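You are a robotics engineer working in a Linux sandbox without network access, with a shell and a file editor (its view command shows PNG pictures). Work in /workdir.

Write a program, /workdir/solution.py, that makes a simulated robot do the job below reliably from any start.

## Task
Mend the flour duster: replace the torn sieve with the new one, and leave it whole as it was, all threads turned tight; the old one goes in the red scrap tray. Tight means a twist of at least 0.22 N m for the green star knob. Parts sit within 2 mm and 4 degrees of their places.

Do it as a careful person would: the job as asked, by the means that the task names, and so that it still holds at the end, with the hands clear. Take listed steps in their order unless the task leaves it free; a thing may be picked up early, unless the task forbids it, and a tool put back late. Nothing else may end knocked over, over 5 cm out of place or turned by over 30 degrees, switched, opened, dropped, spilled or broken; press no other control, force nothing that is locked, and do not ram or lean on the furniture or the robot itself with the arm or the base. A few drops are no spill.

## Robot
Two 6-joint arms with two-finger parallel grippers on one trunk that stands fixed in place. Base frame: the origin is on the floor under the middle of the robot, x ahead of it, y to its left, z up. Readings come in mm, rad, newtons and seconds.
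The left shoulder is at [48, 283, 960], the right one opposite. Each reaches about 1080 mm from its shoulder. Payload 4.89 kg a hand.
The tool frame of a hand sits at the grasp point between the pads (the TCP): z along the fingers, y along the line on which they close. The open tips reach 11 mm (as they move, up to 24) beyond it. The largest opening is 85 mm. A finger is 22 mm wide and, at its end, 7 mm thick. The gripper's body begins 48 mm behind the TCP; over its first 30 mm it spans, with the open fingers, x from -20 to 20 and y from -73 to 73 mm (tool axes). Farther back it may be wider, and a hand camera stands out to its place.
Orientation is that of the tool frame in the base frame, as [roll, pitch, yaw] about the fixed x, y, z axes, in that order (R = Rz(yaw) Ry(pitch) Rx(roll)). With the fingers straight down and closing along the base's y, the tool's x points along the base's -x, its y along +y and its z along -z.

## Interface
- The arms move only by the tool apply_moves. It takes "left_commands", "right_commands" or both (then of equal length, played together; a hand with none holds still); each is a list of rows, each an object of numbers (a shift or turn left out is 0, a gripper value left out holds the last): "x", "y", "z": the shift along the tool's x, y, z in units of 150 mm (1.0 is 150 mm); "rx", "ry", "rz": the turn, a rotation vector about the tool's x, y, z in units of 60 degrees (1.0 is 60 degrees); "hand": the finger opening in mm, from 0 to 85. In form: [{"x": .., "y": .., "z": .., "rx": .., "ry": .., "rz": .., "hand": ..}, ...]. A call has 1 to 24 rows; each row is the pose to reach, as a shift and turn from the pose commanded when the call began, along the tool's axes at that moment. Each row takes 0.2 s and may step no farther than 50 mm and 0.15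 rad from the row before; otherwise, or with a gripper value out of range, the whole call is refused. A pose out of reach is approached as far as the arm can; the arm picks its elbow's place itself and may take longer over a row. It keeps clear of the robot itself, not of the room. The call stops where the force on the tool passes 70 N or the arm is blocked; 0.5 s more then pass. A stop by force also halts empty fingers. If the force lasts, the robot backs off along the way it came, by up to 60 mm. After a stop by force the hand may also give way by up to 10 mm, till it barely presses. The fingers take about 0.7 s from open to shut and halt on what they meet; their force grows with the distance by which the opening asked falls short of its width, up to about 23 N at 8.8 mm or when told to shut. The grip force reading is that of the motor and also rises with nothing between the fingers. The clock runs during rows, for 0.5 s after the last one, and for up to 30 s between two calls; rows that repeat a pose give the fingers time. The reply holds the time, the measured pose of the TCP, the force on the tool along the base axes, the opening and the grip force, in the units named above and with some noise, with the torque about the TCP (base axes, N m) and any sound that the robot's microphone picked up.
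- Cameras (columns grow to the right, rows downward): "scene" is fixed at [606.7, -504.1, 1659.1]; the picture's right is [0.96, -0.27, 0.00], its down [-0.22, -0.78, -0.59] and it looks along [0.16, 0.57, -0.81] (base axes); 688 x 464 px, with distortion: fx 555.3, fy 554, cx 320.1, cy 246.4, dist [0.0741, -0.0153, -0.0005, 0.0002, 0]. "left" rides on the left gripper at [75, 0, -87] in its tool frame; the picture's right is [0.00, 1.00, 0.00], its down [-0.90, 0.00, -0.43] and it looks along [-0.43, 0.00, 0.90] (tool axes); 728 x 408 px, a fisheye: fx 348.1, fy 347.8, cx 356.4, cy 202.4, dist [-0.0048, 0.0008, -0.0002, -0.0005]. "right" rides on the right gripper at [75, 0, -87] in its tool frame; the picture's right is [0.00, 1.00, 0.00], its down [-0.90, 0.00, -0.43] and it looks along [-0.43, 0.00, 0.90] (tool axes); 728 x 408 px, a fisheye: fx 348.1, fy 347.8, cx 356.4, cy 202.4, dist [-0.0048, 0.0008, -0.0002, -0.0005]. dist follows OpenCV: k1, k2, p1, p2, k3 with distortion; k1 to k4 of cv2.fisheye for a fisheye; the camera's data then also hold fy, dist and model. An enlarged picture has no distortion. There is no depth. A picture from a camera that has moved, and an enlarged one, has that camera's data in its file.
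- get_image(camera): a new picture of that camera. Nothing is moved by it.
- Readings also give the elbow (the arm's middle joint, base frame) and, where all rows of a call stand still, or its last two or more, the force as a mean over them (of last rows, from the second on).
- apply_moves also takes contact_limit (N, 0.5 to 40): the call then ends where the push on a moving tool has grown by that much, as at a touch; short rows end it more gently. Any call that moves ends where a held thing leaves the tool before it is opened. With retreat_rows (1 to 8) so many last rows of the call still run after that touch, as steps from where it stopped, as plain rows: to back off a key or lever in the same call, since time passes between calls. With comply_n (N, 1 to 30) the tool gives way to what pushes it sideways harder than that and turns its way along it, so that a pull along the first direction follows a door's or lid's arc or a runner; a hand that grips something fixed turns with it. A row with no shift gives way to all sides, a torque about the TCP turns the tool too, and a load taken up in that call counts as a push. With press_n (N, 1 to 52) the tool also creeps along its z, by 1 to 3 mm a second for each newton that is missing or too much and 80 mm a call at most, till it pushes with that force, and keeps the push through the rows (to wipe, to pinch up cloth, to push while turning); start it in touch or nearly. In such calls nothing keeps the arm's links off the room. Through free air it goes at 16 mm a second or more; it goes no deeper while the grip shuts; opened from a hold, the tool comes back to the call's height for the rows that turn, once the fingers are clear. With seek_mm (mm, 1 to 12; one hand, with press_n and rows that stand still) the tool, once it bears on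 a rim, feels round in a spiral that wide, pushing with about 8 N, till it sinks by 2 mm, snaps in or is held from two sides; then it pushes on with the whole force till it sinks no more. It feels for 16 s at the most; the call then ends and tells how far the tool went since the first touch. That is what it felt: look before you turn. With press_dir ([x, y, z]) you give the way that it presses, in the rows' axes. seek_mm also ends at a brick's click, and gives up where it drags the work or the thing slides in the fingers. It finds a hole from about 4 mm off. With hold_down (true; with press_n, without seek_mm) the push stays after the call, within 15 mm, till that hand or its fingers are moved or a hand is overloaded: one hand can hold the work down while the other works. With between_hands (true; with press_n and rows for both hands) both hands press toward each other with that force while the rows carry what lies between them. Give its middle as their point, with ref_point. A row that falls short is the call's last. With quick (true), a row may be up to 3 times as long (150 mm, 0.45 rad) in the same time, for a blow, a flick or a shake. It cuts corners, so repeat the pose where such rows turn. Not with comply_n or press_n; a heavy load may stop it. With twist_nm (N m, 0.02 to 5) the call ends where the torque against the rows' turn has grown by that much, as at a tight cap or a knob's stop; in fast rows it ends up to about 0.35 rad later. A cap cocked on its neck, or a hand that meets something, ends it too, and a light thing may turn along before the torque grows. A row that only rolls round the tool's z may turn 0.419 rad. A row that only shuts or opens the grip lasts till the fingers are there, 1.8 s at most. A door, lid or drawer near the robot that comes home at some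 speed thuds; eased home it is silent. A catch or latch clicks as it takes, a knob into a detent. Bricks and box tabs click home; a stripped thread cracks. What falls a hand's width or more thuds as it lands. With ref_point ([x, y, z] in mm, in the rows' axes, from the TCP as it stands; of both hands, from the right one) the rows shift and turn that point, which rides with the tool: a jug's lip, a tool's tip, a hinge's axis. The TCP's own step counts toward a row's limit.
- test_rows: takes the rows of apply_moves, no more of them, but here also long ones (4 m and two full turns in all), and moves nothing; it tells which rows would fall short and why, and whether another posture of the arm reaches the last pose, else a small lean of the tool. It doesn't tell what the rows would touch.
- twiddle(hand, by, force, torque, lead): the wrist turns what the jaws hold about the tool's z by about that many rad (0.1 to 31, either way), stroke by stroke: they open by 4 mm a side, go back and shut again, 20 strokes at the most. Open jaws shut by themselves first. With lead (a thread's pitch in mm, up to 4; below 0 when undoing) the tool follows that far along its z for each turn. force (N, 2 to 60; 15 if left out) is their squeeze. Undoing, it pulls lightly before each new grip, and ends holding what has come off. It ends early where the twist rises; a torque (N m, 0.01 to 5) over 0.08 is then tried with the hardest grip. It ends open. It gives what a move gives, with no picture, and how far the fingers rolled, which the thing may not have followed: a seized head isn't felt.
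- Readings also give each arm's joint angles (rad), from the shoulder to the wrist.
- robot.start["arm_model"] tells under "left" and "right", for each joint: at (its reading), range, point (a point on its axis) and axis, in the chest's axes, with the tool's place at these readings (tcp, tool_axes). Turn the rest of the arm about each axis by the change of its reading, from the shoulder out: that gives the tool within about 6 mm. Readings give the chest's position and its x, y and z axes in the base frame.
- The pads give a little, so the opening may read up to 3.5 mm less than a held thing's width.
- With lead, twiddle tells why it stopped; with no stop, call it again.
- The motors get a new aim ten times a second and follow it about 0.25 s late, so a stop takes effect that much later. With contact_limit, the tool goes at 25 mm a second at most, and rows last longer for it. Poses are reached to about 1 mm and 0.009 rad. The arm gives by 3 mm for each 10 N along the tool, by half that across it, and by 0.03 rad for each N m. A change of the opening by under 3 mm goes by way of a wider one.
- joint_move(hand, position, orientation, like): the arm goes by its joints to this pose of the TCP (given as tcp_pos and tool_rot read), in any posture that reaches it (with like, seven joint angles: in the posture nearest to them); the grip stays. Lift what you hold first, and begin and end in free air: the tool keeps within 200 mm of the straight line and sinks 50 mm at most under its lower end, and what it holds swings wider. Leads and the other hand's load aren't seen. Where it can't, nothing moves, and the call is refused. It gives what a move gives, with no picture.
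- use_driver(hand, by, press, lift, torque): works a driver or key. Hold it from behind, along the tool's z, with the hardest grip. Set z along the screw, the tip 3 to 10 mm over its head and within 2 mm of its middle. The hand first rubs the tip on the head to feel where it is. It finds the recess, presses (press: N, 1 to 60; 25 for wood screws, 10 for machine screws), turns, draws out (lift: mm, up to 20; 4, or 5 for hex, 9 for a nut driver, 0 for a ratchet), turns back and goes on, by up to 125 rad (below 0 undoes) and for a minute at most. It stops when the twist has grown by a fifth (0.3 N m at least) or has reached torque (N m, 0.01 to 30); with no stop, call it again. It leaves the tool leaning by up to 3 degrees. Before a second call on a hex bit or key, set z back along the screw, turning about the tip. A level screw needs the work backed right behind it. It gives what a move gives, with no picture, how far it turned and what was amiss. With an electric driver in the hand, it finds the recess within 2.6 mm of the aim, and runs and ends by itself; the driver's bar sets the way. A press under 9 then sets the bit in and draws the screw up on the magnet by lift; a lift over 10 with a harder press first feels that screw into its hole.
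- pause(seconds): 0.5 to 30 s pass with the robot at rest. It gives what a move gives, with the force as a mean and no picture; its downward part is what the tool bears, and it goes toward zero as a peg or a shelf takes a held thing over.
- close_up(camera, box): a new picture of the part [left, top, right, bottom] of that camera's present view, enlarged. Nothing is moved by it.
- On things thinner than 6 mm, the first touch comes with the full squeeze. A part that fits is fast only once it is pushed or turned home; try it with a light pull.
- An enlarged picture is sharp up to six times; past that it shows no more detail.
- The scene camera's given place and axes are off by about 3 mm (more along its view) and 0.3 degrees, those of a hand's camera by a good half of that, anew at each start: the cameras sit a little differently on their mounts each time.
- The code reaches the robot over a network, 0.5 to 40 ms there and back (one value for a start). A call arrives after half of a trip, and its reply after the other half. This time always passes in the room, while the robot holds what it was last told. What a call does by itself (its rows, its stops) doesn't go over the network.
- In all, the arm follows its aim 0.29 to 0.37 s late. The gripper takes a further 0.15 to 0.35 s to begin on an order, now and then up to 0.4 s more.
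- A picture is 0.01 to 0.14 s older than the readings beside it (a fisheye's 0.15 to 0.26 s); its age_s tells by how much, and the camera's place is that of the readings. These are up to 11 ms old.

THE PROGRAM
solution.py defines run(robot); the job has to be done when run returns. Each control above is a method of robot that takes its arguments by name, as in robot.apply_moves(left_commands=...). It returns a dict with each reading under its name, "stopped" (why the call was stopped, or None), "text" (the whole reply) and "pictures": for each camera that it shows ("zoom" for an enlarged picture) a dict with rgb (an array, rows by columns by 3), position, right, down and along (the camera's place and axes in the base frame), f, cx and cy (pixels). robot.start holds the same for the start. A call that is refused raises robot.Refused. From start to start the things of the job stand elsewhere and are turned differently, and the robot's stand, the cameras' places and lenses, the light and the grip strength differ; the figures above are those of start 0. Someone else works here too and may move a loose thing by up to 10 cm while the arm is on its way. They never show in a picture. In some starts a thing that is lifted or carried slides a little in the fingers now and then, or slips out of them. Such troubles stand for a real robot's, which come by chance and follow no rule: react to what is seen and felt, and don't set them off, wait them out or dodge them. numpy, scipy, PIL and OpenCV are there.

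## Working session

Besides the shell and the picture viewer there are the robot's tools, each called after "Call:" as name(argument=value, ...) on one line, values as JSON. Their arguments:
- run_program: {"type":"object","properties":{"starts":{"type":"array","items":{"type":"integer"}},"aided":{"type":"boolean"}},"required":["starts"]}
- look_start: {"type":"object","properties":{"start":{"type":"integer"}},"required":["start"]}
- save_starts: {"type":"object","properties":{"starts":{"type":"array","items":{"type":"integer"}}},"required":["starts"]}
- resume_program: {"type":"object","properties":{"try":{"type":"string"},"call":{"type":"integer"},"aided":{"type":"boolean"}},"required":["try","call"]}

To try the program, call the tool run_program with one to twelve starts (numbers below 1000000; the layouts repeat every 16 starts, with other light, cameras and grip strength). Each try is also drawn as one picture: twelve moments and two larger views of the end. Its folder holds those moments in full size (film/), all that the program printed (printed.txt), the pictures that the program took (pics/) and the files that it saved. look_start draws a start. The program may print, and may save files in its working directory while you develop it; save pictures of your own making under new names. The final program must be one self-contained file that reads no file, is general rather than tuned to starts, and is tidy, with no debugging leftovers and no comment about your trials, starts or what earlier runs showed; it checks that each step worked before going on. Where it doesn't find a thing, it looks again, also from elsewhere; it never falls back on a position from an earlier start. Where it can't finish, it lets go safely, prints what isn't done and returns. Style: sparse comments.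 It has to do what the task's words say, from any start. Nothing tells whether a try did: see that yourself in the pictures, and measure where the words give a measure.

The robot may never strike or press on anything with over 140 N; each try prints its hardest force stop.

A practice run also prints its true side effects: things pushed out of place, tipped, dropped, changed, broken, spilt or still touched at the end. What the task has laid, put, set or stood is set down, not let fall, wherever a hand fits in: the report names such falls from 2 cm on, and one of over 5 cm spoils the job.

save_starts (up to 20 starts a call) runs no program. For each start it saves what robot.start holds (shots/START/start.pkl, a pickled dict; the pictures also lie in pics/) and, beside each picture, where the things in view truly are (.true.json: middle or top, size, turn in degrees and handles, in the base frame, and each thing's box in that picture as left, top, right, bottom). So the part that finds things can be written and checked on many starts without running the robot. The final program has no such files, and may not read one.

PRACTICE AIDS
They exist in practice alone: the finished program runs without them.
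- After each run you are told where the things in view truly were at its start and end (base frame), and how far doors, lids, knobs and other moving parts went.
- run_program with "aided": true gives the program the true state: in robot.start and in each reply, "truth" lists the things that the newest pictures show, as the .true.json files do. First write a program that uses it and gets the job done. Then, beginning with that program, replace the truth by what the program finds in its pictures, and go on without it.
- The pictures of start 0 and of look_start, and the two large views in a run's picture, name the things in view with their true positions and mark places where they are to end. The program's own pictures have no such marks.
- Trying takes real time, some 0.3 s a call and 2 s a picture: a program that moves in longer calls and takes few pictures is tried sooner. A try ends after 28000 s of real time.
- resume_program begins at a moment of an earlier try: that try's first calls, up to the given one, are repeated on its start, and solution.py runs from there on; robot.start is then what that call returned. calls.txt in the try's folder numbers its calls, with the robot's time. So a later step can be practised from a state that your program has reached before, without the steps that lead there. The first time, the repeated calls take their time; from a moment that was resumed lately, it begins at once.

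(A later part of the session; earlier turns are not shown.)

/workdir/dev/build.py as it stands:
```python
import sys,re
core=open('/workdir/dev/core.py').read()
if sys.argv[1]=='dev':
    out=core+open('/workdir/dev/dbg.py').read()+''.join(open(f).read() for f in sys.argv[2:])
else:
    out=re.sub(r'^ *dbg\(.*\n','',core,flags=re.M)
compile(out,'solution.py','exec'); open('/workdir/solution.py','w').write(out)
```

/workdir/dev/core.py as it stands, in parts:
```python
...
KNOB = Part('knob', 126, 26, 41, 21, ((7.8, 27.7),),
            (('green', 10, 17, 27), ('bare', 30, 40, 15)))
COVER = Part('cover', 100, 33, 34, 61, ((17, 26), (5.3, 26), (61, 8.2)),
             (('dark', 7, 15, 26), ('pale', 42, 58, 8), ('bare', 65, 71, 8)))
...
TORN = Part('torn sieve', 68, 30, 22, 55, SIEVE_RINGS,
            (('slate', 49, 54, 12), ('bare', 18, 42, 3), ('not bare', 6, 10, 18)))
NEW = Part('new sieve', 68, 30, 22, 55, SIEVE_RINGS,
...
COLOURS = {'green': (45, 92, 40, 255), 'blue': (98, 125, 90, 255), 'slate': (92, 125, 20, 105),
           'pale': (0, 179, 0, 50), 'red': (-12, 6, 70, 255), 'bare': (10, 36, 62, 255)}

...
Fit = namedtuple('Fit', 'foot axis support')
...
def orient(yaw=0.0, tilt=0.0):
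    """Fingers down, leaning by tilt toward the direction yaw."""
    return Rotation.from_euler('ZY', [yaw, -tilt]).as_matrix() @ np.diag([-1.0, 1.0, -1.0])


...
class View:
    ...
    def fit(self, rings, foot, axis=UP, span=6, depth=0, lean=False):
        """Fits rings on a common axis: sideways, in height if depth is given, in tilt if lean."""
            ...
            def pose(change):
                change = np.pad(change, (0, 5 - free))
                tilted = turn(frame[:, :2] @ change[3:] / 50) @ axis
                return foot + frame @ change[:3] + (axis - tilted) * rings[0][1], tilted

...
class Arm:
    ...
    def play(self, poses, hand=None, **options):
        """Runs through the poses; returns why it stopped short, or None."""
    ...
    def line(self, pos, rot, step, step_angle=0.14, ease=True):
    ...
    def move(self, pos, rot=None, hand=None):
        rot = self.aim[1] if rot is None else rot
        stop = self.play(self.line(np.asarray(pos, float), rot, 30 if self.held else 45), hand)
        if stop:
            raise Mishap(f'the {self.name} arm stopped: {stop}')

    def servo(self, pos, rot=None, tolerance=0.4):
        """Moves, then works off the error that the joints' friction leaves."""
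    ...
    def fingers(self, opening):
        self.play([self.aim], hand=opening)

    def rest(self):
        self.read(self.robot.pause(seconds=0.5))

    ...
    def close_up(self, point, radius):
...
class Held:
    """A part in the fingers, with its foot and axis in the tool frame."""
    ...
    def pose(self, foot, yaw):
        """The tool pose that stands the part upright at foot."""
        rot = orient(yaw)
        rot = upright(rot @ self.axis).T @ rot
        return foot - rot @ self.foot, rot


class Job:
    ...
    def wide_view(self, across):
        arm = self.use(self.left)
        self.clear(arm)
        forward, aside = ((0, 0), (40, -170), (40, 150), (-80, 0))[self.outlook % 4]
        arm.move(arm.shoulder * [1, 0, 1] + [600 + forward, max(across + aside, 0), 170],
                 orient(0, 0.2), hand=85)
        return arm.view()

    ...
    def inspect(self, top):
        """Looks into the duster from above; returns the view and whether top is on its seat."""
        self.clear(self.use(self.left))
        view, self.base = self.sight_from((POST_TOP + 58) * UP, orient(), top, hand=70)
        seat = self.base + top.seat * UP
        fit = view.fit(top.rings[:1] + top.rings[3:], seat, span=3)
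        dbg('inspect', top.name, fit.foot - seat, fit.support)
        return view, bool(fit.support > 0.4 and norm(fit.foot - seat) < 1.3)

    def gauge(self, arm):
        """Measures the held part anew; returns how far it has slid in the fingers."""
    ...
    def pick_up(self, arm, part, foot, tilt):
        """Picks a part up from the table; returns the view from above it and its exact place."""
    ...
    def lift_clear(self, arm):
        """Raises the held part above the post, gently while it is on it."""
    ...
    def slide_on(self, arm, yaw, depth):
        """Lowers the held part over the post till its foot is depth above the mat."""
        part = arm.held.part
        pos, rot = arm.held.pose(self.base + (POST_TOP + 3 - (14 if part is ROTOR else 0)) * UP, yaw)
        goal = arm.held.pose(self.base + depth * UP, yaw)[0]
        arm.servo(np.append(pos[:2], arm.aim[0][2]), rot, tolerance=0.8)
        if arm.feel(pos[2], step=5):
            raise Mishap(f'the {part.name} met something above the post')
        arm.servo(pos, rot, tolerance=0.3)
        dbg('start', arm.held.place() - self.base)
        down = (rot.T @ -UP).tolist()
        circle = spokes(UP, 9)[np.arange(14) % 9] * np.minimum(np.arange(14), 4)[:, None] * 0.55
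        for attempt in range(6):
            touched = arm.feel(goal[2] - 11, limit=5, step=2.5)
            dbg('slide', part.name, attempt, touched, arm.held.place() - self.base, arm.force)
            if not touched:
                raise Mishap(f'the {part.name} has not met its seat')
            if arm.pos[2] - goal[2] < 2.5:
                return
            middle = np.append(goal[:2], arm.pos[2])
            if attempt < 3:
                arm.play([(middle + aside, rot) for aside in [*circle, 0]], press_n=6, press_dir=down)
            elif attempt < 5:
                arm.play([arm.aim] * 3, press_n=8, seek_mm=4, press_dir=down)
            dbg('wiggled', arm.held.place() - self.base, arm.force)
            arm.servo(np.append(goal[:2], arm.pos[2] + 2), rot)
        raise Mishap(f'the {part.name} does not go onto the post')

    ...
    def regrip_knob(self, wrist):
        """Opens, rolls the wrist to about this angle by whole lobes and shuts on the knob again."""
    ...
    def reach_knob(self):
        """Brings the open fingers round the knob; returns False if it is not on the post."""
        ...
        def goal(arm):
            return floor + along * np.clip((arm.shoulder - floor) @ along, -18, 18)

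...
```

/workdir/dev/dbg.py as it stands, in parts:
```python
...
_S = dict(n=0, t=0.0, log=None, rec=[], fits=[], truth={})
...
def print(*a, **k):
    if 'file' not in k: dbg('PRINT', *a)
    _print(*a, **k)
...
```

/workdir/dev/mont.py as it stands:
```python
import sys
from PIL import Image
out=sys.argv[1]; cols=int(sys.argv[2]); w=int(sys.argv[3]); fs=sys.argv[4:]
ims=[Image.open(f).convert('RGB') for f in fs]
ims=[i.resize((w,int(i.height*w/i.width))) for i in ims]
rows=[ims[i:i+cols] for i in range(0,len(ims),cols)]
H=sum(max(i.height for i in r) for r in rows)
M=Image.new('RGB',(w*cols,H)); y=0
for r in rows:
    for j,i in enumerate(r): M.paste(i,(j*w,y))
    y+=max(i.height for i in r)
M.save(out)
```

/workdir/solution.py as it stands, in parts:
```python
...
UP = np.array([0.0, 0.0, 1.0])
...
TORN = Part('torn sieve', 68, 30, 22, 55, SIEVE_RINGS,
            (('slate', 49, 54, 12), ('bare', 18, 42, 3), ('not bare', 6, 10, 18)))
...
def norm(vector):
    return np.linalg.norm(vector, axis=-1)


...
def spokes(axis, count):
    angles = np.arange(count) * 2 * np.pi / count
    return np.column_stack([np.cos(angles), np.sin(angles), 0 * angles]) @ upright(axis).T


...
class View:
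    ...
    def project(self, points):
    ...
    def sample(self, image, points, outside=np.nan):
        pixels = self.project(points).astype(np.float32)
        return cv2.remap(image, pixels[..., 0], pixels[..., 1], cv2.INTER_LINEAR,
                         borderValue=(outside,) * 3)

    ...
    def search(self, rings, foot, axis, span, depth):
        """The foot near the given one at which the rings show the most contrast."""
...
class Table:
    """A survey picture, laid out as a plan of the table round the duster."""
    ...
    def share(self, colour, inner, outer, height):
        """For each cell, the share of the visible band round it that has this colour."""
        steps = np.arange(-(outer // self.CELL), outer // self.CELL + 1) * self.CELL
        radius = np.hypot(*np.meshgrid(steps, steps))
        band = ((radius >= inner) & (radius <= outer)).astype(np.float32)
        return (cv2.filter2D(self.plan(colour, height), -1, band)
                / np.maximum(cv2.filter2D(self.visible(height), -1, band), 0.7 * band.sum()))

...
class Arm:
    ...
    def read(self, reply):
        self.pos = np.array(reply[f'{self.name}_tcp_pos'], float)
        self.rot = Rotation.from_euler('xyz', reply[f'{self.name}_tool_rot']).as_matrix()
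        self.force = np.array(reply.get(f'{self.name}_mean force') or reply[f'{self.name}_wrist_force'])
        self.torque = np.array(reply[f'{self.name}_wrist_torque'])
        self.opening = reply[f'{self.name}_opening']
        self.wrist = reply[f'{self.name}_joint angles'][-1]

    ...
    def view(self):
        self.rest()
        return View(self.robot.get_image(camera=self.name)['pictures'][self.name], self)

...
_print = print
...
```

```bash
cd /workdir; python dev/slides.py runs/020_start* | cut -c1-170; echo; grep -B42 -A12 "does not go onto" runs/020_start21/log.txt | grep -v "truth \(flour\|duster\|torn\|yellow\|green\|brush\)\|>> apply_moves \['stopped" | cut -c1-190
```

```text
020_start18 333 505.1 green star knob rel [ 1.3  0.1 15.2] d [ 2.8 -0.2  0.4] tilt 0 tcp [777.3 151.7 904.2] 42.0 28.5
020_start21 184 285.5 new sieve rel [ 0.1  0.  27.1] d [-0.5  0.4  6.3] tilt 0 tcp [846.1 248.  924.1] 21.4 26.8
020_start22 74 140.7 green star knob rel [-0.2  0.3  7.2] d [ 0.5  0.6 -3. ] tilt 0 tcp [789.8 262.7 923.2] 41.1 33.4
020_start23 146 245.7 torn sieve rel [ 0.3 -0.4 24.4] d [ 0.4 -1.   2.2] tilt 0 tcp [ 877.  -172.8  839.4] 21.2 25.2
020_start27 78 146.8 green star knob rel [-1.3 -0.1  4.9] d [-0.5 -0.2 -5.2] tilt 0 tcp [771.7 274.1 923.9] 40.7 31.0
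020_start27 302 431.4 duster cover rel [ 1.  -0.6 27.6] d [-0.  -0.2  6.9] tilt 0 tcp [773.1 273.7 928.6] 32.8 31.8

[193 302]       truth new sieve [845.0, 247.0, 828.0] -106.000 0 [818.0, 837.0]
[194 302]       truth new sieve [845.0, 247.0, 830.0] -105.000 0 [821.0, 839.0]
[195 303]       truth new sieve [845.0, 247.0, 829.0] -106.000 0 [819.0, 838.0]
[196 304]       truth new sieve [845.0, 247.0, 827.0] -106.000 0 [818.0, 836.0]
[196 304] slide new sieve 1 True [ 0.37 -0.32 73.7 ] [0.1 0.4 1.5]
[197 308]       truth new sieve [845.0, 247.0, 827.0] -105.000 0 [818.0, 836.0]
[197 308] wiggled [-0.03  0.08 73.5 ] [-1.8  1.7  6. ]
[198 309]       truth new sieve [846.0, 247.0, 827.0] -105.000 0 [818.0, 836.0]
[199 310]       truth new sieve [845.0, 247.0, 827.0] -105.000 0 [818.0, 836.0]
[200 310]       truth new sieve [845.0, 246.0, 829.0] -105.000 0 [820.0, 838.0]
[202 312]       truth new sieve [844.0, 248.0, 828.0] -105.000 0 [819.0, 837.0]
[203 313]       truth new sieve [845.0, 248.0, 827.0] -105.000 0 [818.0, 836.0]
[203 313] slide new sieve 2 True [-0.42  0.75 73.5 ] [-0.9  0.8  0.1]
[204 317]       truth new sieve [844.0, 248.0, 827.0] -105.000 0 [818.0, 836.0]
[204 317] wiggled [-0.47  0.62 73.4 ] [-0.2  1.6  6.5]
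[205 318]       truth new sieve [845.0, 247.0, 827.0] -105.000 0 [818.0, 836.0]
[206 319]       truth new sieve [845.0, 247.0, 828.0] -105.000 1 [818.0, 837.0]
[207 320]       truth new sieve [845.0, 247.0, 829.0] -105.000 0 [819.0, 838.0]
[208 321]       truth new sieve [846.0, 247.0, 827.0] -105.000 0 [818.0, 836.0]
[208 321] slide new sieve 3 True [ 0.73  0.02 73.5 ] [-0.4  0.7 -0.5]
[209 327]    >> apply_moves ['the left tool went since the first touch: [-1.7, -0.1, -0.3]', 'stopped in row 3 (left hand): it sank and bears again, or is held from two sides; the commanded 
[209 327]       truth new sieve [844.0, 247.0, 827.0] -105.000 0 [818.0, 836.0]
[209 327] wiggled [-0.61 -0.19 73.1 ] [-1.07 -0.01  6.99]
[210 327]       truth new sieve [845.0, 247.0, 829.0] -105.000 1 [819.0, 840.0]
[211 329]       truth new sieve [845.0, 247.0, 827.0] -105.000 0 [818.0, 836.0]
[211 329] slide new sieve 4 True [ 0.29  0.22 73.1 ] [ 0.3 -0.7  0.5]
[212 334]    >> apply_moves ['the left tool went since the first touch: [-1.3, -0.4, -0.3]', 'stopped in row 3 (left hand): it sank and bears again, or is held from two sides; the commanded 
[212 334]       truth new sieve [844.0, 247.0, 827.0] -105.000 0 [818.0, 836.0]
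[212 334] wiggled [-0.55 -0.15 72.5 ] [-0.45 -0.56  7.32]
[213 335]       truth new sieve [845.0, 247.0, 829.0] -105.000 1 [818.0, 839.0]
[214 336]       truth new sieve [845.0, 248.0, 829.0] -105.000 1 [819.0, 840.0]
[215 337]       truth new sieve [845.0, 248.0, 829.0] -105.000 1 [820.0, 839.0]
[216 338]       truth new sieve [845.0, 247.0, 829.0] -105.000 1 [819.0, 839.0]
[217 339]       truth new sieve [845.0, 247.0, 830.0] -105.000 1 [819.0, 840.0]
[218 340]       truth new sieve [845.0, 247.0, 827.0] -105.000 0 [818.0, 836.0]
[218 340] slide new sieve 5 True [-0.17 -0.34 72.5 ] [ 0.1 -0.6  0.4]
[218 340] wiggled [-0.17 -0.34 72.5 ] [ 0.1 -0.6  0.4]
[219 341]       truth new sieve [845.0, 247.0, 829.0] -105.000 0 [820.0, 838.0]
[220 342]       truth new sieve [845.0, 248.0, 829.0] -105.000 1 [819.0, 839.0]
[221 342]       truth new sieve [845.0, 247.0, 829.0] -105.000 0 [819.0, 838.0]
[222 343]       truth new sieve [845.0, 247.0, 829.0] -105.000 0 [820.0, 839.0]
[222 343] PRINT Trouble: the new sieve does not go onto the post
[224 349]       truth new sieve [845.0, 247.0, 925.0] -105.000 0 [915.0, 934.0]
[225 351]       truth new sieve [785.0, 72.0, 925.0] -105.000 0 [915.0, 934.0]
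[226 354]       truth new sieve [725.0, -104.0, 809.0] -105.000 0 [800.0, 818.0]
[227 355]       truth new sieve [725.0, -104.0, 809.0] -105.000 0 [800.0, 819.0]
[228 355] gauge new sieve [ 3.75  0.25 -0.  ] 0.478
[228 355] gauge again [0.55 0.33 4.28] [ 0.01 -0.01  0.  ] 0.808
[229 356]       truth new sieve [726.0, -103.0, 803.0] -105.000 1 [794.0, 813.0]
[230 358]       truth new sieve [726.0, -103.0, 768.0] -105.000 1 [758.0, 777.0]
[231 360]       truth new sieve [727.0, -102.0, 759.0] -105.000 0 [750.0, 768.0]
[231 360] set down new sieve [ 727.22 -103.09  750.18] True 0.326 [ 0.  -0.4  0.6]
[238 370] mat 22.000 [[1004.0, -178.0], [671.0, -173.0], [682.0, 506.0], [1014.0, 501.0]]
[238 370] find new sieve [ 725.22 -101.09  750.18] 0.924
```

```bash
cd /workdir && grep "find torn" runs/020_start*/log.txt | awk '{print substr($1,10,7), $NF}' | tr '\n' ' '; echo; grep -B8 -A22 "held thing left" runs/020_start27/log.txt | grep -v "truth \(flour\|torn\|yellow\)" | cut -c1-190 | head -50
```

```text
start18 0.045 start18 0.610 start18 0.601 start20 0.203 start20 0.650 start20 0.662 start21 0.044 start21 0.608 start21 0.578 start22 0.209 start22 0.645 start22 0.649 start23 0.223 start23 0.457 start23 0.479 start24 0.154 start24 0.635 start24 0.648 start25 0.202 start25 0.267 start25 0.396 start25 0.284 start25 0.403 start25 0.291 start25 0.345 start25 0.279 start25 0.407 start26 0.211 start26 0.574 start26 0.572 start27 0.128 start27 0.612 start27 0.617 start29 0.205 start29 0.618 start29 0.628 start30 0.202 start30 0.501 start30 0.455 start31 0.189 start31 0.650 start31 0.644 
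[259 381] inspect rotor [-0.17 -0.7   0.  ] 0.694
[259 381] DONE put the rotor back
[262 384] mat 22.000 [[635.0, -168.0], [635.0, 512.0], [969.0, 512.0], [969.0, -168.0]]
[262 384] find cover [840.64 449.98 750.71] 0.996
[266 389] hover cover [842.94 452.33 750.71] [2.31 2.35 0.  ] 0.946
[271 395] grasp cover 33.400 [0.21 0.33 0.18]
[273 396] in hand [0.02 0.43 0.  ] [0. 0. 1.] 0.908
[274 397]       truth duster cover [842.0, 452.0, 793.0] -80.000 0 [779.0, 806.0]
[275 399]    >> apply_moves ['stopped in row 6 (left hand): the held thing left the tool; the commanded pose is now the measured one']
[275 399]       truth duster cover [842.0, 452.0, 763.0] -77.000 0 [750.0, 776.0]
[275 399] PRINT Trouble: the left arm stopped: stopped in row 6 (left hand): the held thing left the tool; the commanded pose is now the measured one
[280 406] mat 23.000 [[637.0, -166.0], [637.0, 510.0], [965.0, 510.0], [965.0, -166.0]]
[280 406] find cover [840.64 449.98 750.71] 1.000
[284 412] hover cover [842.89 452.23 750.71] [2.25 2.25 0.  ] 0.928
[289 419]       truth duster cover [842.0, 453.0, 763.0] -77.000 0 [750.0, 776.0]
[289 419] grasp cover 32.800 [-0.23  0.06  0.01]
[291 420] in hand [-0.52  0.77  0.  ] [0. 0. 1.] 0.865
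[292 421]       truth duster cover [842.0, 453.0, 794.0] -77.000 0 [781.0, 807.0]
[293 422]       truth duster cover [840.0, 447.0, 934.0] -77.000 0 [921.0, 947.0]
[294 424]       truth duster cover [774.0, 387.0, 933.0] -76.000 0 [920.0, 946.0]
[295 425]       truth duster cover [774.0, 387.0, 932.0] -76.000 0 [919.0, 945.0]
[296 425] sight rotor [-0.18 -0.15  0.  ] 0.848
[297 427]       truth duster cover [773.0, 274.0, 932.0] -76.000 0 [919.0, 945.0]
[298 428]       truth duster cover [773.0, 275.0, 933.0] -76.000 0 [920.0, 946.0]
[299 428] gauge cover [-0.3  -0.13 -0.  ] 0.935
[300 429]       truth duster cover [773.0, 275.0, 932.0] -76.000 0 [919.0, 945.0]
[301 430]       truth duster cover [772.0, 273.0, 933.0] -76.000 0 [920.0, 946.0]
[302 431]       truth duster cover [772.0, 273.0, 901.0] -75.000 0 [887.0, 914.0]
[302 431] start [ -0.17  -0.01 145.  ]
[303 436]       truth new sieve [773.0, 274.0, 827.0] 57.000 0 [818.0, 836.0]
[303 436]       truth duster cover [772.0, 274.0, 863.0] -75.000 0 [850.0, 876.0]
[303 436] slide cover 0 True [ -0.47   0.56 107.  ] [-0.4  0.6  1.3]
[304 439]       truth new sieve [772.0, 274.0, 827.0] 57.000 0 [818.0, 836.0]
```

```bash
cd /workdir && cat > /tmp/t5.py <<'E'
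import sys,re,pickle; sys.path[:0]=['/workdir','/workdir/dev']
import solution as S, numpy as np, cv2, recs
from solution import *
ims=[]
for run in sys.argv[1:]:
    log=open(run+'/log.txt').read()
    base=np.array(re.search(r'calibrated \[([^\]]*)\]',log).group(1).split()[:3],float)
    n=int(re.findall(r'\[(\d+) \d+\] find torn',log)[1]); 
    foot=np.r_[np.array(re.findall(r'set down torn sieve \[([^\]]*)\]',log)[-1].split()[:2],float),base[2]]
    t=Table(recs.view(S,run,n),base); c=np.unravel_index(norm(t.grid-foot).argmin(),t.mat.shape)
    sl=(slice(c[0]-3,c[0]+4),slice(c[1]-3,c[1]+4))
    out=[(m[0],round(float(t.share(*m)[sl].max()),2)) for m in TORN.marks+(('not bare',49,54,12),('not blue',49,54,12),('not red',49,54,12))]
    P=foot+12*UP+52*spokes(UP,24)[None]; hsv=cv2.cvtColor(t.view.sample(t.view.rgb,P,0),cv2.COLOR_RGB2HSV)[0]
    S._print(run[5:],out,np.percentile(hsv,[20,50,80],axis=0).T.round().tolist())
    px=t.view.project(foot).astype(int); ims.append(cv2.resize(np.pad(t.view.rgb,((70,70),(70,70),(0,0)))[px[1]:px[1]+140,px[0]:px[0]+140],(280,280)))
cv2.imwrite('/tmp/m.png',np.vstack([np.hstack(ims[i:i+4]) for i in range(0,len(ims),4)])[...,::-1])
E
python /tmp/t5.py runs/020_start* | cut -c1-260
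```

```text
020_start18 [('slate', 0.92), ('bare', 0.73), ('not bare', 1.0), ('not bare', 1.0), ('not blue', 1.0), ('not red', 1.0)] [[105.0, 108.0, 150.0], [30.0, 40.0, 54.0], [68.0, 118.0, 219.0]]
020_start20 [('slate', 0.97), ('bare', 0.8), ('not bare', 1.0), ('not bare', 1.0), ('not blue', 1.0), ('not red', 1.0)] [[106.0, 107.0, 108.0], [46.0, 51.0, 56.0], [110.0, 131.0, 148.0]]
020_start21 [('slate', 0.91), ('bare', 0.78), ('not bare', 1.0), ('not bare', 1.0), ('not blue', 1.0), ('not red', 1.0)] [[108.0, 108.0, 117.0], [28.0, 37.0, 43.0], [107.0, 136.0, 192.0]]
020_start22 [('slate', 0.99), ('bare', 0.78), ('not bare', 1.0), ('not bare', 1.0), ('not blue', 1.0), ('not red', 1.0)] [[106.0, 107.0, 108.0], [54.0, 60.0, 64.0], [173.0, 185.0, 207.0]]
020_start23 [('slate', 1.0), ('bare', 0.59), ('not bare', 1.0), ('not bare', 1.0), ('not blue', 1.0), ('not red', 1.0)] [[105.0, 106.0, 106.0], [61.0, 63.0, 68.0], [177.0, 188.0, 203.0]]
020_start24 [('slate', 0.98), ('bare', 0.78), ('not bare', 1.0), ('not bare', 1.0), ('not blue', 1.0), ('not red', 1.0)] [[108.0, 109.0, 112.0], [39.0, 49.0, 57.0], [151.0, 167.0, 191.0]]
020_start25 [('slate', 1.0), ('bare', 0.34), ('not bare', 1.0), ('not bare', 1.0), ('not blue', 1.0), ('not red', 1.0)] [[108.0, 108.0, 109.0], [67.0, 70.0, 74.0], [180.0, 212.0, 233.0]]
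020_start26 [('slate', 0.99), ('bare', 0.63), ('not bare', 1.0), ('not bare', 1.0), ('not blue', 1.0), ('not red', 1.0)] [[105.0, 108.0, 131.0], [41.0, 52.0, 66.0], [52.0, 84.0, 162.0]]
020_start27 [('slate', 0.93), ('bare', 0.78), ('not bare', 1.0), ('not bare', 1.0), ('not blue', 1.0), ('not red', 1.0)] [[108.0, 110.0, 114.0], [35.0, 42.0, 49.0], [111.0, 127.0, 157.0]]
020_start29 [('slate', 0.95), ('bare', 0.76), ('not bare', 1.0), ('not bare', 1.0), ('not blue', 1.0), ('not red', 1.0)] [[107.0, 108.0, 110.0], [45.0, 52.0, 56.0], [115.0, 156.0, 182.0]]
020_start30 [('slate', 1.0), ('bare', 0.59), ('not bare', 1.0), ('not bare', 1.0), ('not blue', 1.0), ('not red', 1.0)] [[106.0, 106.0, 108.0], [70.0, 74.0, 80.0], [151.0, 179.0, 214.0]]
020_start31 [('slate', 0.94), ('bare', 0.83), ('not bare', 1.0), ('not bare', 1.0), ('not blue', 1.0), ('not red', 1.0)] [[107.0, 108.0, 110.0], [42.0, 48.0, 51.0], [134.0, 149.0, 158.0]]
```

View /tmp/m.png

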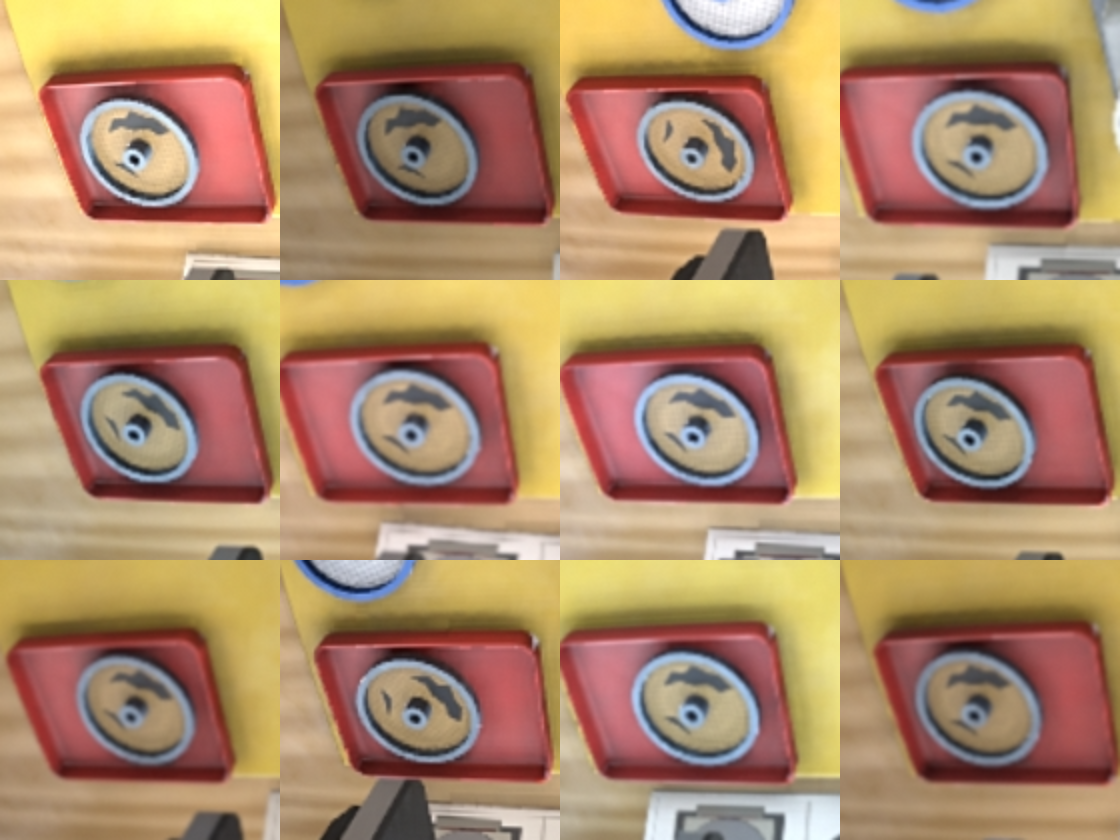

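```bash
cd /workdir && python - <<'E'
p='/workdir/dev/core.py'; s=open(p).read()
def rep(a,b,n=1):
    global s
    assert s.count(a)==n,(s.count(a),a)
    s=s.replace(a,b)
rep("(('slate', 49, 54, 12), ('bare', 18, 42, 3), ('not bare', 6, 10, 18)))","(('slate', 49, 54, 12), ('tan', 18, 42, 3), ('not bare', 6, 10, 18)))")
rep("""'pale': (0, 179, 0, 50), 'red': (-12, 6, 70, 255), 'bare': (10, 36, 62, 255)}""","""'pale': (0, 179, 0, 50), 'red': (-12, 6, 70, 255), 'tan': (7, 40, 18, 255),
           'bare': (10, 36, 62, 255)}""")
open(p,'w').write(s)
E
python dev/build.py dev; python /tmp/t5.py runs/020_start* | cut -c1-70 | tr '\n' ' '; cat > dev/stats.py <<'E'
import re,sys,collections,numpy as np
D=collections.defaultdict(list)
for run in sys.argv[1:]:
    for l in open(run+'/log.txt'):
        m=re.match(r'\[\d+ \d+\] (find|hover|gauge|inspect|sight) ([a-zA-Z ]+?) \[.* ([\d.]+)$',l)
        if m: D[m.group(1)+' '+m.group(2)].append((float(m.group(3)),run[-2:]))
        m=re.match(r'\[\d+ \d+\] (in hand|calibrated) .* ([\d.]+)$',l)
        if m: D[m.group(1)].append((float(m.group(2)),run[-2:]))
        m=re.match(r'\[\d+ \d+\] cal Fit.* ([\d.]+)\)$',l)
        if m: D['cal'].append((float(m.group(1)),run[-2:]))
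        m=re.match(r'\[\d+ \d+\] inspect ([a-z ]+?) \[([^\]]*)\]',l)
        if m: D['off '+m.group(1)].append((-round(float(np.linalg.norm(np.array(m.group(2).split(),float))),2),run[-2:]))
        m=re.match(r'\[\d+ \d+\] slide ([a-z ]+?) (\d)',l)
        if m: D['tries '+m.group(1)].append((-int(m.group(2)),run[-2:]))
for k in sorted(D):
    v=sorted(D[k]); print(k.ljust(20),len(v),'median',v[len(v)//2][0],'low',' '.join('%g(%s)'%x for x in v[:6]))
E
echo; python dev/stats.py runs/019_start* runs/020_start*; grep -h "tight \|turn 0.330" runs/020*/log.txt | cut -c1-120
```

```text
020_start18 [('slate', 0.92), ('tan', 0.86), ('not bare', 1.0), ('not  020_start20 [('slate', 0.97), ('tan', 0.89), ('not bare', 1.0), ('not  020_start21 [('slate', 0.91), ('tan', 0.91), ('not bare', 1.0), ('not  020_start22 [('slate', 0.99), ('tan', 0.9), ('not bare', 1.0), ('not b 020_start23 [('slate', 1.0), ('tan', 0.87), ('not bare', 1.0), ('not b 020_start24 [('slate', 0.98), ('tan', 0.89), ('not bare', 1.0), ('not  020_start25 [('slate', 1.0), ('tan', 0.82), ('not bare', 1.0), ('not b 020_start26 [('slate', 0.99), ('tan', 0.8), ('not bare', 1.0), ('not b 020_start27 [('slate', 0.93), ('tan', 0.9), ('not bare', 1.0), ('not b 020_start29 [('slate', 0.95), ('tan', 0.88), ('not bare', 1.0), ('not  020_start30 [('slate', 1.0), ('tan', 0.83), ('not bare', 1.0), ('not b 020_start31 [('slate', 0.94), ('tan', 0.92), ('not bare', 1.0), ('not  
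cal                  91 median 0.96 low 0.9(30) 0.91(22) 0.92(16) 0.92(17) 0.92(20) 0.92(21)
calibrated           16 median 0.079 low 0.056(19) 0.066(17) 0.067(29) 0.067(31) 0.068(26) 0.076(22)
find cover           18 median 0.998 low 0.609(25) 0.97(27) 0.974(30) 0.979(22) 0.981(23) 0.983(26)
find knob            19 median 0.995 low 0.968(28) 0.973(28) 0.984(17) 0.986(28) 0.988(27) 0.988(28)
find new sieve       17 median 0.945 low 0.894(19) 0.896(18) 0.904(28) 0.917(17) 0.924(21) 0.924(21)
find rotor           18 median 0.838 low 0.785(23) 0.803(25) 0.81(22) 0.81(26) 0.811(19) 0.812(30)
find torn sieve      56 median 0.479 low 0.044(19) 0.044(21) 0.045(18) 0.049(28) 0.067(28) 0.073(17)
gauge again          37 median 0.968 low 0.783(24) 0.808(21) 0.853(31) 0.867(20) 0.869(18) 0.87(23)
gauge cover          34 median 0.946 low 0.347(27) 0.888(17) 0.897(26) 0.908(29) 0.909(16) 0.914(20)
gauge knob           38 median 1.0 low 0.139(23) 0.5(27) 0.514(28) 0.931(22) 0.958(28) 0.986(21)
gauge new sieve      18 median 0.795 low 0.478(21) 0.679(19) 0.751(23) 0.78(29) 0.784(18) 0.784(26)
gauge rotor          32 median 0.914 low 0.716(28) 0.81(24) 0.854(22) 0.857(17) 0.86(28) 0.862(16)
gauge torn sieve     16 median 0.769 low 0.283(28) 0.325(26) 0.356(18) 0.55(31) 0.56(16) 0.56(23)
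hover cover          18 median 0.943 low 0.917(22) 0.928(27) 0.928(31) 0.933(18) 0.933(24) 0.933(25)
hover knob           19 median 1.0 low 1(16) 1(17) 1(18) 1(19) 1(20) 1(21)
hover new sieve      17 median 0.799 low 0.74(18) 0.741(21) 0.756(29) 0.772(28) 0.777(23) 0.779(24)
hover rotor          18 median 0.944 low 0.896(30) 0.91(24) 0.917(20) 0.924(25) 0.931(22) 0.931(27)
in hand              70 median 0.928 low 0.671(18) 0.74(29) 0.748(28) 0.752(23) 0.764(26) 0.775(19)
inspect cover        32 median 0.903 low 0.875(20) 0.875(24) 0.889(24) 0.889(26) 0.903(17) 0.903(17)
inspect knob         64 median 1.0 low 1(16) 1(16) 1(16) 1(16) 1(17) 1(17)
inspect new sieve    16 median 0.688 low 0.576(18) 0.597(23) 0.604(29) 0.632(21) 0.639(19) 0.667(28)
inspect rotor        32 median 0.694 low 0.597(19) 0.597(29) 0.611(17) 0.611(21) 0.611(25) 0.625(16)
inspect torn sieve   16 median 0.861 low 0.75(28) 0.792(29) 0.799(19) 0.812(18) 0.833(20) 0.833(21)
off cover            32 median -0.06 low -0.19(17) -0.15(31) -0.13(17) -0.13(24) -0.13(27) -0.13(31)
off knob             64 median -0.51 low -0.89(20) -0.88(20) -0.88(20) -0.71(21) -0.7(26) -0.7(26)
off new sieve        16 median -0.62 low -0.82(24) -0.8(28) -0.75(21) -0.73(19) -0.7(16) -0.67(31)
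off rotor            32 median -0.15 low -0.88(24) -0.8(28) -0.78(29) -0.76(25) -0.75(17) -0.74(20)
off torn sieve       16 median -0.04 low -0.1(17) -0.08(24) -0.08(30) -0.07(22) -0.06(25) -0.05(19)
sight None           17 median 0.891 low 0.874(26) 0.875(17) 0.879(16) 0.879(20) 0.884(24) 0.885(22)
sight cover          51 median 0.917 low 0.727(20) 0.739(16) 0.757(20) 0.773(16) 0.783(28) 0.785(23)
sight knob           64 median 0.958 low 0.847(16) 0.873(16) 0.875(17) 0.875(17) 0.903(16) 0.903(16)
sight new sieve      32 median 0.838 low 0.781(27) 0.789(28) 0.796(16) 0.815(19) 0.815(30) 0.819(18)
sight rotor          49 median 0.853 low 0.796(16) 0.804(27) 0.81(16) 0.814(17) 0.821(29) 0.824(18)
sight torn sieve     32 median 0.86 low 0.801(16) 0.806(31) 0.828(30) 0.829(16) 0.835(20) 0.838(26)
tries cover          23 median 0 low -5(27) -4(27) -3(27) -2(27) -1(27) -1(30)
tries knob           18 median 0 low -1(28) 0(16) 0(17) 0(18) 0(19) 0(20)
tries new sieve      23 median 0 low -5(21) -4(21) -3(21) -2(21) -1(16) -1(21)
tries rotor          16 median 0 low 0(16) 0(17) 0(18) 0(19) 0(20) 0(21)
[347 521] turn 0.330 stopped in row 6 (le -0.014 [ 0.23 -0.11 -0.21] [0.1 0.2 0.2] 41.600
[348 522] tight -0.154 [-0.2   0.19  0.5 ] 41.600
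[359 559] turn 0.330 stopped in row 4 (le 0.110 [ 0.35 -0.07 -0.25] [ 1.3 -1.1 -0.7] 42.100
[360 560] tight -0.026 [-0.01  0.01  0.51] 42.100
[421 616] turn 0.330 stopped in row 5 (le -0.101 [ 0.44 -0.12 -0.27] [-0.6 -1.5  0.6] 42.100
[422 617] tight -0.237 [0.06 0.02 0.36] 42.100
[336 504] turn 0.330 stopped in row 4 (le 0.803 [ 0.18  0.01 -0.37] [ 2.7 -1.4  0. ] 42.000
[337 506] tight 0.661 [-0.05 -0.03  0.39] 42.000
[348 517] turn 0.330 stopped in row 7 (le -0.026 [ 0.1  -0.07 -0.28] [-0.4 -1.7 -0.4] 42.300
[349 520] tight -0.173 [ 0.26 -0.17  0.14] 42.300
[348 533] turn 0.330 stopped in row 4 (le -0.014 [-0.32  0.   -0.02] [ 1.4  4.1 -0.2] 42.100
[349 535] tight -0.154 [0.2  0.05 0.4 ] 42.100
[359 542] turn 0.330 stopped in row 4 (le 0.752 [-0.1   0.02 -0.22] [-1.8  0.2  2. ] 41.900
[360 544] tight 0.614 [ 0.03 -0.08  0.28] 41.500
[344 539] turn 0.330 stopped in row 5 (le 0.091 [ 0.43 -0.14 -0.2 ] [-0.9  0.6  1.1] 41.700
[345 540] tight -0.045 [ 0.17 -0.24  0.51] 41.700
[472 686] turn 0.330 stopped in row 5 (le 0.761 [-0.21 -0.02 -0.1 ] [-3.   1.   2.1] 42.000
[473 687] tight 0.620 [-0.03 -0.05  0.43] 42.000
[332 522] turn 0.330 stopped in row 4 (le 0.096 [-0.2   0.06 -0.26] [ 0.3 -1.6  1. ] 41.800
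[333 524] tight -0.040 [0.04 0.   0.31] 41.800
[382 545] turn 0.330 stopped in row 4 (le -0.047 [-0.09  0.13 -0.18] [-0.3  2.8 -0.2] 42.100
[383 546] tight -0.194 [0.51 0.   0.32] 41.700
[351 547] turn 0.330 stopped in row 7 (le 0.024 [ 0.19  0.07 -0.37] [-1.3 -2.9  0.1] 41.000
[352 548] tight -0.108 [ 0.46 -0.06  0.44] 41.000
```

```bash
cd /workdir && python - <<'E'
p='/workdir/dev/core.py'; s=open(p).read()
def rep(a,b,n=1):
    global s
    assert s.count(a)==n,(s.count(a),a)
    s=s.replace(a,b)
rep("norm(fit.foot - seat) < 1.3)","norm(fit.foot - seat) < 1.8)")
rep("""            if arm.pos[2] - goal[2] < 2.5:
                return
            middle""","""            # Below the post's shoulder nothing catches; a gap there is a slide in the fingers.
            if arm.pos[2] - goal[2] < (11 if attempt and part is not KNOB else 2.5):
                return
            middle""")
open(p,'w').write(s)
E
grep -n "calibrated\|gauge knob\|start \[\|hover knob\|in hand" runs/020_start18/log.txt | tail -8 | cut -c1-150; grep calibrated runs/020_start18/log.txt; sed -n '1,4p;296,302p' runs/020_start18/calls.txt | cut -c1-150; wc -l runs/020_start18/calls.txt
cat > /tmp/t6.py <<'E'
import sys,re,pickle; sys.path[:0]=['/workdir','/workdir/dev']
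import solution as S, numpy as np, cv2, recs
from solution import *
for run in sys.argv[1:]:
    log=open(run+'/log.txt').read()
    base=np.array(re.search(r'calibrated \[([^\]]*)\]',log).group(1).split()[:3],float)
    n,foot=re.findall(r'\[(\d+) \d+\] find cover \[([^\]]*)\]',log)[0]; foot=np.array(foot.split(),float)
    t=Table(recs.view(S,run,int(n)),base); c=np.unravel_index(norm(t.grid-foot).argmin(),t.mat.shape)
    out=[(m[0],round(float(t.share(*m)[c]),2)) for m in COVER.marks]
    P=foot+8*UP+50*spokes(UP,24)[None]; hsv=cv2.cvtColor(t.view.sample(t.view.rgb,P,0),cv2.COLOR_RGB2HSV)[0]
    P=foot+26*UP+11*spokes(UP,24)[None]; hub=cv2.cvtColor(t.view.sample(t.view.rgb,P,0),cv2.COLOR_RGB2HSV)[0]
    P=foot+85*spokes(UP,24)[None]; mat=cv2.cvtColor(t.view.sample(t.view.rgb,P,0),cv2.COLOR_RGB2HSV)[0]
    S._print(run[5:],out,np.percentile(hsv,[20,80],axis=0).T.round().astype(int).tolist(),np.median(hub,0),np.median(mat,0),np.percentile(t.view.rgb.max(-1),75))
E
python /tmp/t6.py runs/020_start*
```

```text
134:[212 329] in hand [0.12 0.39 0.  ] [0. 0. 1.] 0.943
147:[224 342] start [  0.18   0.28 130.9 ]
159:[249 373] in hand [-0.06 -0.07  0.  ] [0. 0. 1.] 0.904
172:[264 388] start [  0.1   -0.67 145.3 ]
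180:[278 406] hover knob [661.37 300.64 750.14] [2.03 2.75 0.  ] 1.000
183:[283 412] in hand [ 0.16 -0.37  0.  ] [0. 0. 1.] 1.000
191:[291 420] gauge knob [-0.33  0.18  0.  ] 1.000
196:[297 426] start [  0.22   0.26 145.1 ]
[25 34] calibrated [776.79 151.65 750.14   1.13  -0.84  -2.56   0.09   2.54  -1.24] 0.096
1 2.0 s apply_moves
2 3.5 s apply_moves
3 4.5 s pause
4 4.5 s get_image
296 424.9 s apply_moves
297 425.7 s apply_moves
298 427.5 s apply_moves
299 429.9 s apply_moves
300 431.6 s apply_moves
301 435.0 s apply_moves
302 435.8 s apply_moves
357 runs/020_start18/calls.txt
020_start18 [('dark', 1.0), ('pale', 1.0), ('bare', 1.0)] [[0, 105], [0, 13], [251, 255]] [110.   18.5 118. ] [ 25.5 125.5 255. ] 253.0
020_start20 [('dark', 1.0), ('pale', 1.0), ('bare', 1.0)] [[108, 108], [27, 29], [170, 202]] [110.  23.  73.] [ 23.  146.  174.5] 173.0
020_start21 [('dark', 1.0), ('pale', 1.0), ('bare', 1.0)] [[111, 114], [13, 16], [213, 240]] [120.  13.  95.] [ 21. 145. 225.] 216.0
020_start22 [('dark', 1.0), ('pale', 1.0), ('bare', 0.98)] [[103, 106], [27, 36], [215, 236]] [108.   37.   98.5] [ 24.5 134.  210. ] 197.0
020_start23 [('dark', 1.0), ('pale', 0.98), ('bare', 1.0)] [[104, 105], [46, 49], [196, 235]] [105.   49.   89.5] [ 25.  127.5 195.5] 191.0
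020_start24 [('dark', 1.0), ('pale', 1.0), ('bare', 1.0)] [[92, 111], [7, 29], [240, 255]] [113.  29. 106.] [ 23.  137.5 245. ] 229.0
020_start25 [('dark', 0.96), ('pale', 0.64), ('bare', 1.0)] [[101, 108], [33, 53], [238, 254]] [110.  57. 111.] [ 25. 117. 222.] 218.0
020_start26 [('dark', 0.99), ('pale', 1.0), ('bare', 1.0)] [[103, 105], [37, 39], [220, 254]] [105.5  39.5  97. ] [ 24.  131.  218.5] 218.0
020_start27 [('dark', 1.0), ('pale', 1.0), ('bare', 1.0)] [[111, 113], [16, 21], [207, 231]] [115.  20.  90.] [ 22.  144.  205.5] 196.0
020_start29 [('dark', 1.0), ('pale', 1.0), ('bare', 1.0)] [[107, 109], [27, 31], [225, 250]] [110.   29.5  99. ] [ 23. 139. 220.] 207.0
020_start30 [('dark', 1.0), ('pale', 0.99), ('bare', 0.99)] [[90, 102], [18, 44], [254, 255]] [107.   54.  118.5] [ 26.  120.5 235. ] 230.0
020_start31 [('dark', 1.0), ('pale', 1.0), ('bare', 1.0)] [[111, 113], [21, 24], [170, 203]] [114.  20.  74.] [ 22. 147. 183.] 173.0
```

```bash
cd /workdir && sed -i "s/'pale': (0, 179, 0, 50)/'pale': (0, 179, 0, 75)/" dev/core.py && cat > dev/resume.py <<'E'

def resumed(robot, cal, held=None):
    start = dict(robot.pause(seconds=0.5)); start['pictures'] = {}
    for c in ('left', 'right'): start['pictures'][c] = robot.get_image(camera=c)['pictures'][c]
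    robot.start = start
    job = Job(robot); job.active = job.left
    job.base, job.left.camera_fix = np.array(cal[:3]), np.array(cal[3:])
    job.rotor_angle = 0.0
    if held:
        arm = job.left
        arm.held = Held(held, arm, Fit(arm.pos - held.grip * UP, UP, 1)); job.gauge(arm)
    return job
def drop(arm, to=None, row=2):
    """Lets the part go, on the way to a place if given."""
    w = arm.held.part.width + 5; arm.held = None
    if to is None: arm.play([arm.aim] * 2, hand=w)
    else: arm.play(arm.line(np.array(to, float), arm.aim[1], 20), hand=w)
    arm.rest(); arm.rest()
def truth(name):
    t = _S['truth'].get(name); return t and list(t.values())
CAL18 = [776.79, 151.65, 750.14, 1.13, -0.84, -2.56, 0.09, 2.54, -1.24]
E
cat > dev/e3.py <<'E'
def experiment(robot):
    job = resumed(robot, CAL18, KNOB); arm = job.left
    drop(arm); job.wide_view(130); _print('centred drop', truth('green star knob'))
    k = np.array(_S['truth']['green star knob']['centre'], float)
    for yaw in (0, 1.5):
        arm.move(np.append(k[:2], max(k[2] + 80, 950 if norm((k - job.base)[:2]) < 150 else 0)), orient(yaw), hand=70); arm.close_up(k, 45)
E
python dev/build.py dev dev/resume.py dev/e3.py
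```

```text
(no output)
```

Call:
resume_program(try="020_start18", call=291, aided=true)

```text
start 18: the program ran to its end; ended at 435 s after 17 calls; force stops 0; side effects: none; picture: runs/021_start18/film.png
truly, at the start (base frame, mm): flour duster middle [772.0, 149.0, 821.0], turned -59.0 degrees; new sieve middle [672.0, -56.0, 759.0], turned -120.0 degrees; duster cover middle [776.0, 152.0, 863.0], turned -59.0 degrees; green star knob middle [776.0, 152.0, 889.0], turned -59.0 degrees; red scrap tray top [878.0, -131.0, 753.0], turned -90.0 degrees; yellow parts board middle [797.0, 89.0, 745.0], turned -90.0 degrees
truly, at the end (base frame, mm): flour duster middle [772.0, 149.0, 821.0], turned -59.0 degrees; duster cover middle [777.0, 152.0, 863.0], turned -59.0 degrees; green star knob middle [776.0, 152.0, 897.0], turned 86.0 degrees; torn sieve middle [883.0, -151.0, 763.0], turned -80.0 degrees; red scrap tray top [878.0, -131.0, 753.0], turned -90.0 degrees; yellow parts board middle [797.0, 89.0, 745.0], turned -90.0 degrees; red scrap tray middle [878.0, -131.0, 762.0], turned -90.0 degrees; flour duster leaflet middle [1119.0, 60.0, 873.0], turned -92.0 degrees
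centred drop [[776.0, 152.0, 897.0], 86.0, 0, [883.0, 910.0]]
```

```bash
cd /workdir && cat > dev/e3.py <<'E'
PLAN = [((-130, 130, 170), (-120, 160, 170)), ((-120, 150, 170), None), ((-120, 150, 150), (-120, 150, 50)), ((-120, 150, 60), (-100, 130, 170)),
        ((1.5, 0, 170), None), ((0, 2.5, 170), None), ((0, 60, 170), (0, 0, 170)), ((0, 30, 170), None)]
def experiment(robot):
    job = resumed(robot, CAL18, KNOB); arm = job.left; name = 'green star knob'
    for at, to in PLAN:
        job.lift_clear(arm)
        arm.move(arm.held.pose(job.base + [at[0], at[1], 170], 0)[0]); arm.servo(*arm.held.pose(job.base + at, 0))
        drop(arm, to and arm.held.pose(job.base + to, 0)[0]); job.wide_view(130); _print('drop', at, to, truth(name))
        k = np.array(_S['truth'][name]['centre'], float)
        if _S['truth'][name]['tilt'] > 5 or (k[2] > 800 and norm((k - job.base)[:2]) > 3): break
        if k[2] > 800:
            job.reach_knob(); job.regrip_knob(0); arm.held = Held(KNOB, arm, Fit(job.base + 133 * UP, UP, 1))
        else: job.pick_up(arm, KNOB, np.append(k[:2], 750), 0)
    for yaw in (0, 1.5, -1.5):
        arm.move(np.append(k[:2], max(k[2] + 80, 950 if norm((k - job.base)[:2]) < 150 else 0)), orient(yaw), hand=70); arm.close_up(k, 45)
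E
python dev/build.py dev dev/resume.py dev/e3.py
```

```text
(no output)
```

Call:
resume_program(try="020_start18", call=291, aided=true)

```text
start 18: the program ran to its end; ended at 450 s after 27 calls; force stops 0; side effects: none; picture: runs/022_start18/film.png
truly, at the start (base frame, mm): flour duster middle [772.0, 149.0, 821.0], turned -59.0 degrees; new sieve middle [672.0, -56.0, 759.0], turned -120.0 degrees; duster cover middle [776.0, 152.0, 863.0], turned -59.0 degrees; green star knob middle [776.0, 152.0, 889.0], turned -59.0 degrees; red scrap tray top [878.0, -131.0, 753.0], turned -90.0 degrees; yellow parts board middle [797.0, 89.0, 745.0], turned -90.0 degrees
truly, at the end (base frame, mm): flour duster middle [772.0, 149.0, 821.0], turned -59.0 degrees; duster cover middle [777.0, 152.0, 863.0], turned -59.0 degrees; green star knob middle [651.0, 261.0, 771.0], turned 1.0 degrees; torn sieve middle [883.0, -151.0, 763.0], turned -80.0 degrees; red scrap tray top [878.0, -131.0, 753.0], turned -90.0 degrees; yellow parts board middle [797.0, 89.0, 745.0], turned -90.0 degrees
drop (-130, 130, 170) (-120, 160, 170) [[651.0, 261.0, 771.0], 1.0, 90, [746.0, 796.0]]
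```

```bash
cd /workdir; ls runs/022_start18/pics | tail; python dev/mont.py /tmp/m.png 3 480 $(ls runs/022_start18/pics/*zoom.png | tail -3)
```

```text
339_zoom.json
339_zoom.png
352_left.json
352_left.png
355_zoom.json
355_zoom.png
359_zoom.json
359_zoom.png
362_zoom.json
362_zoom.png
```

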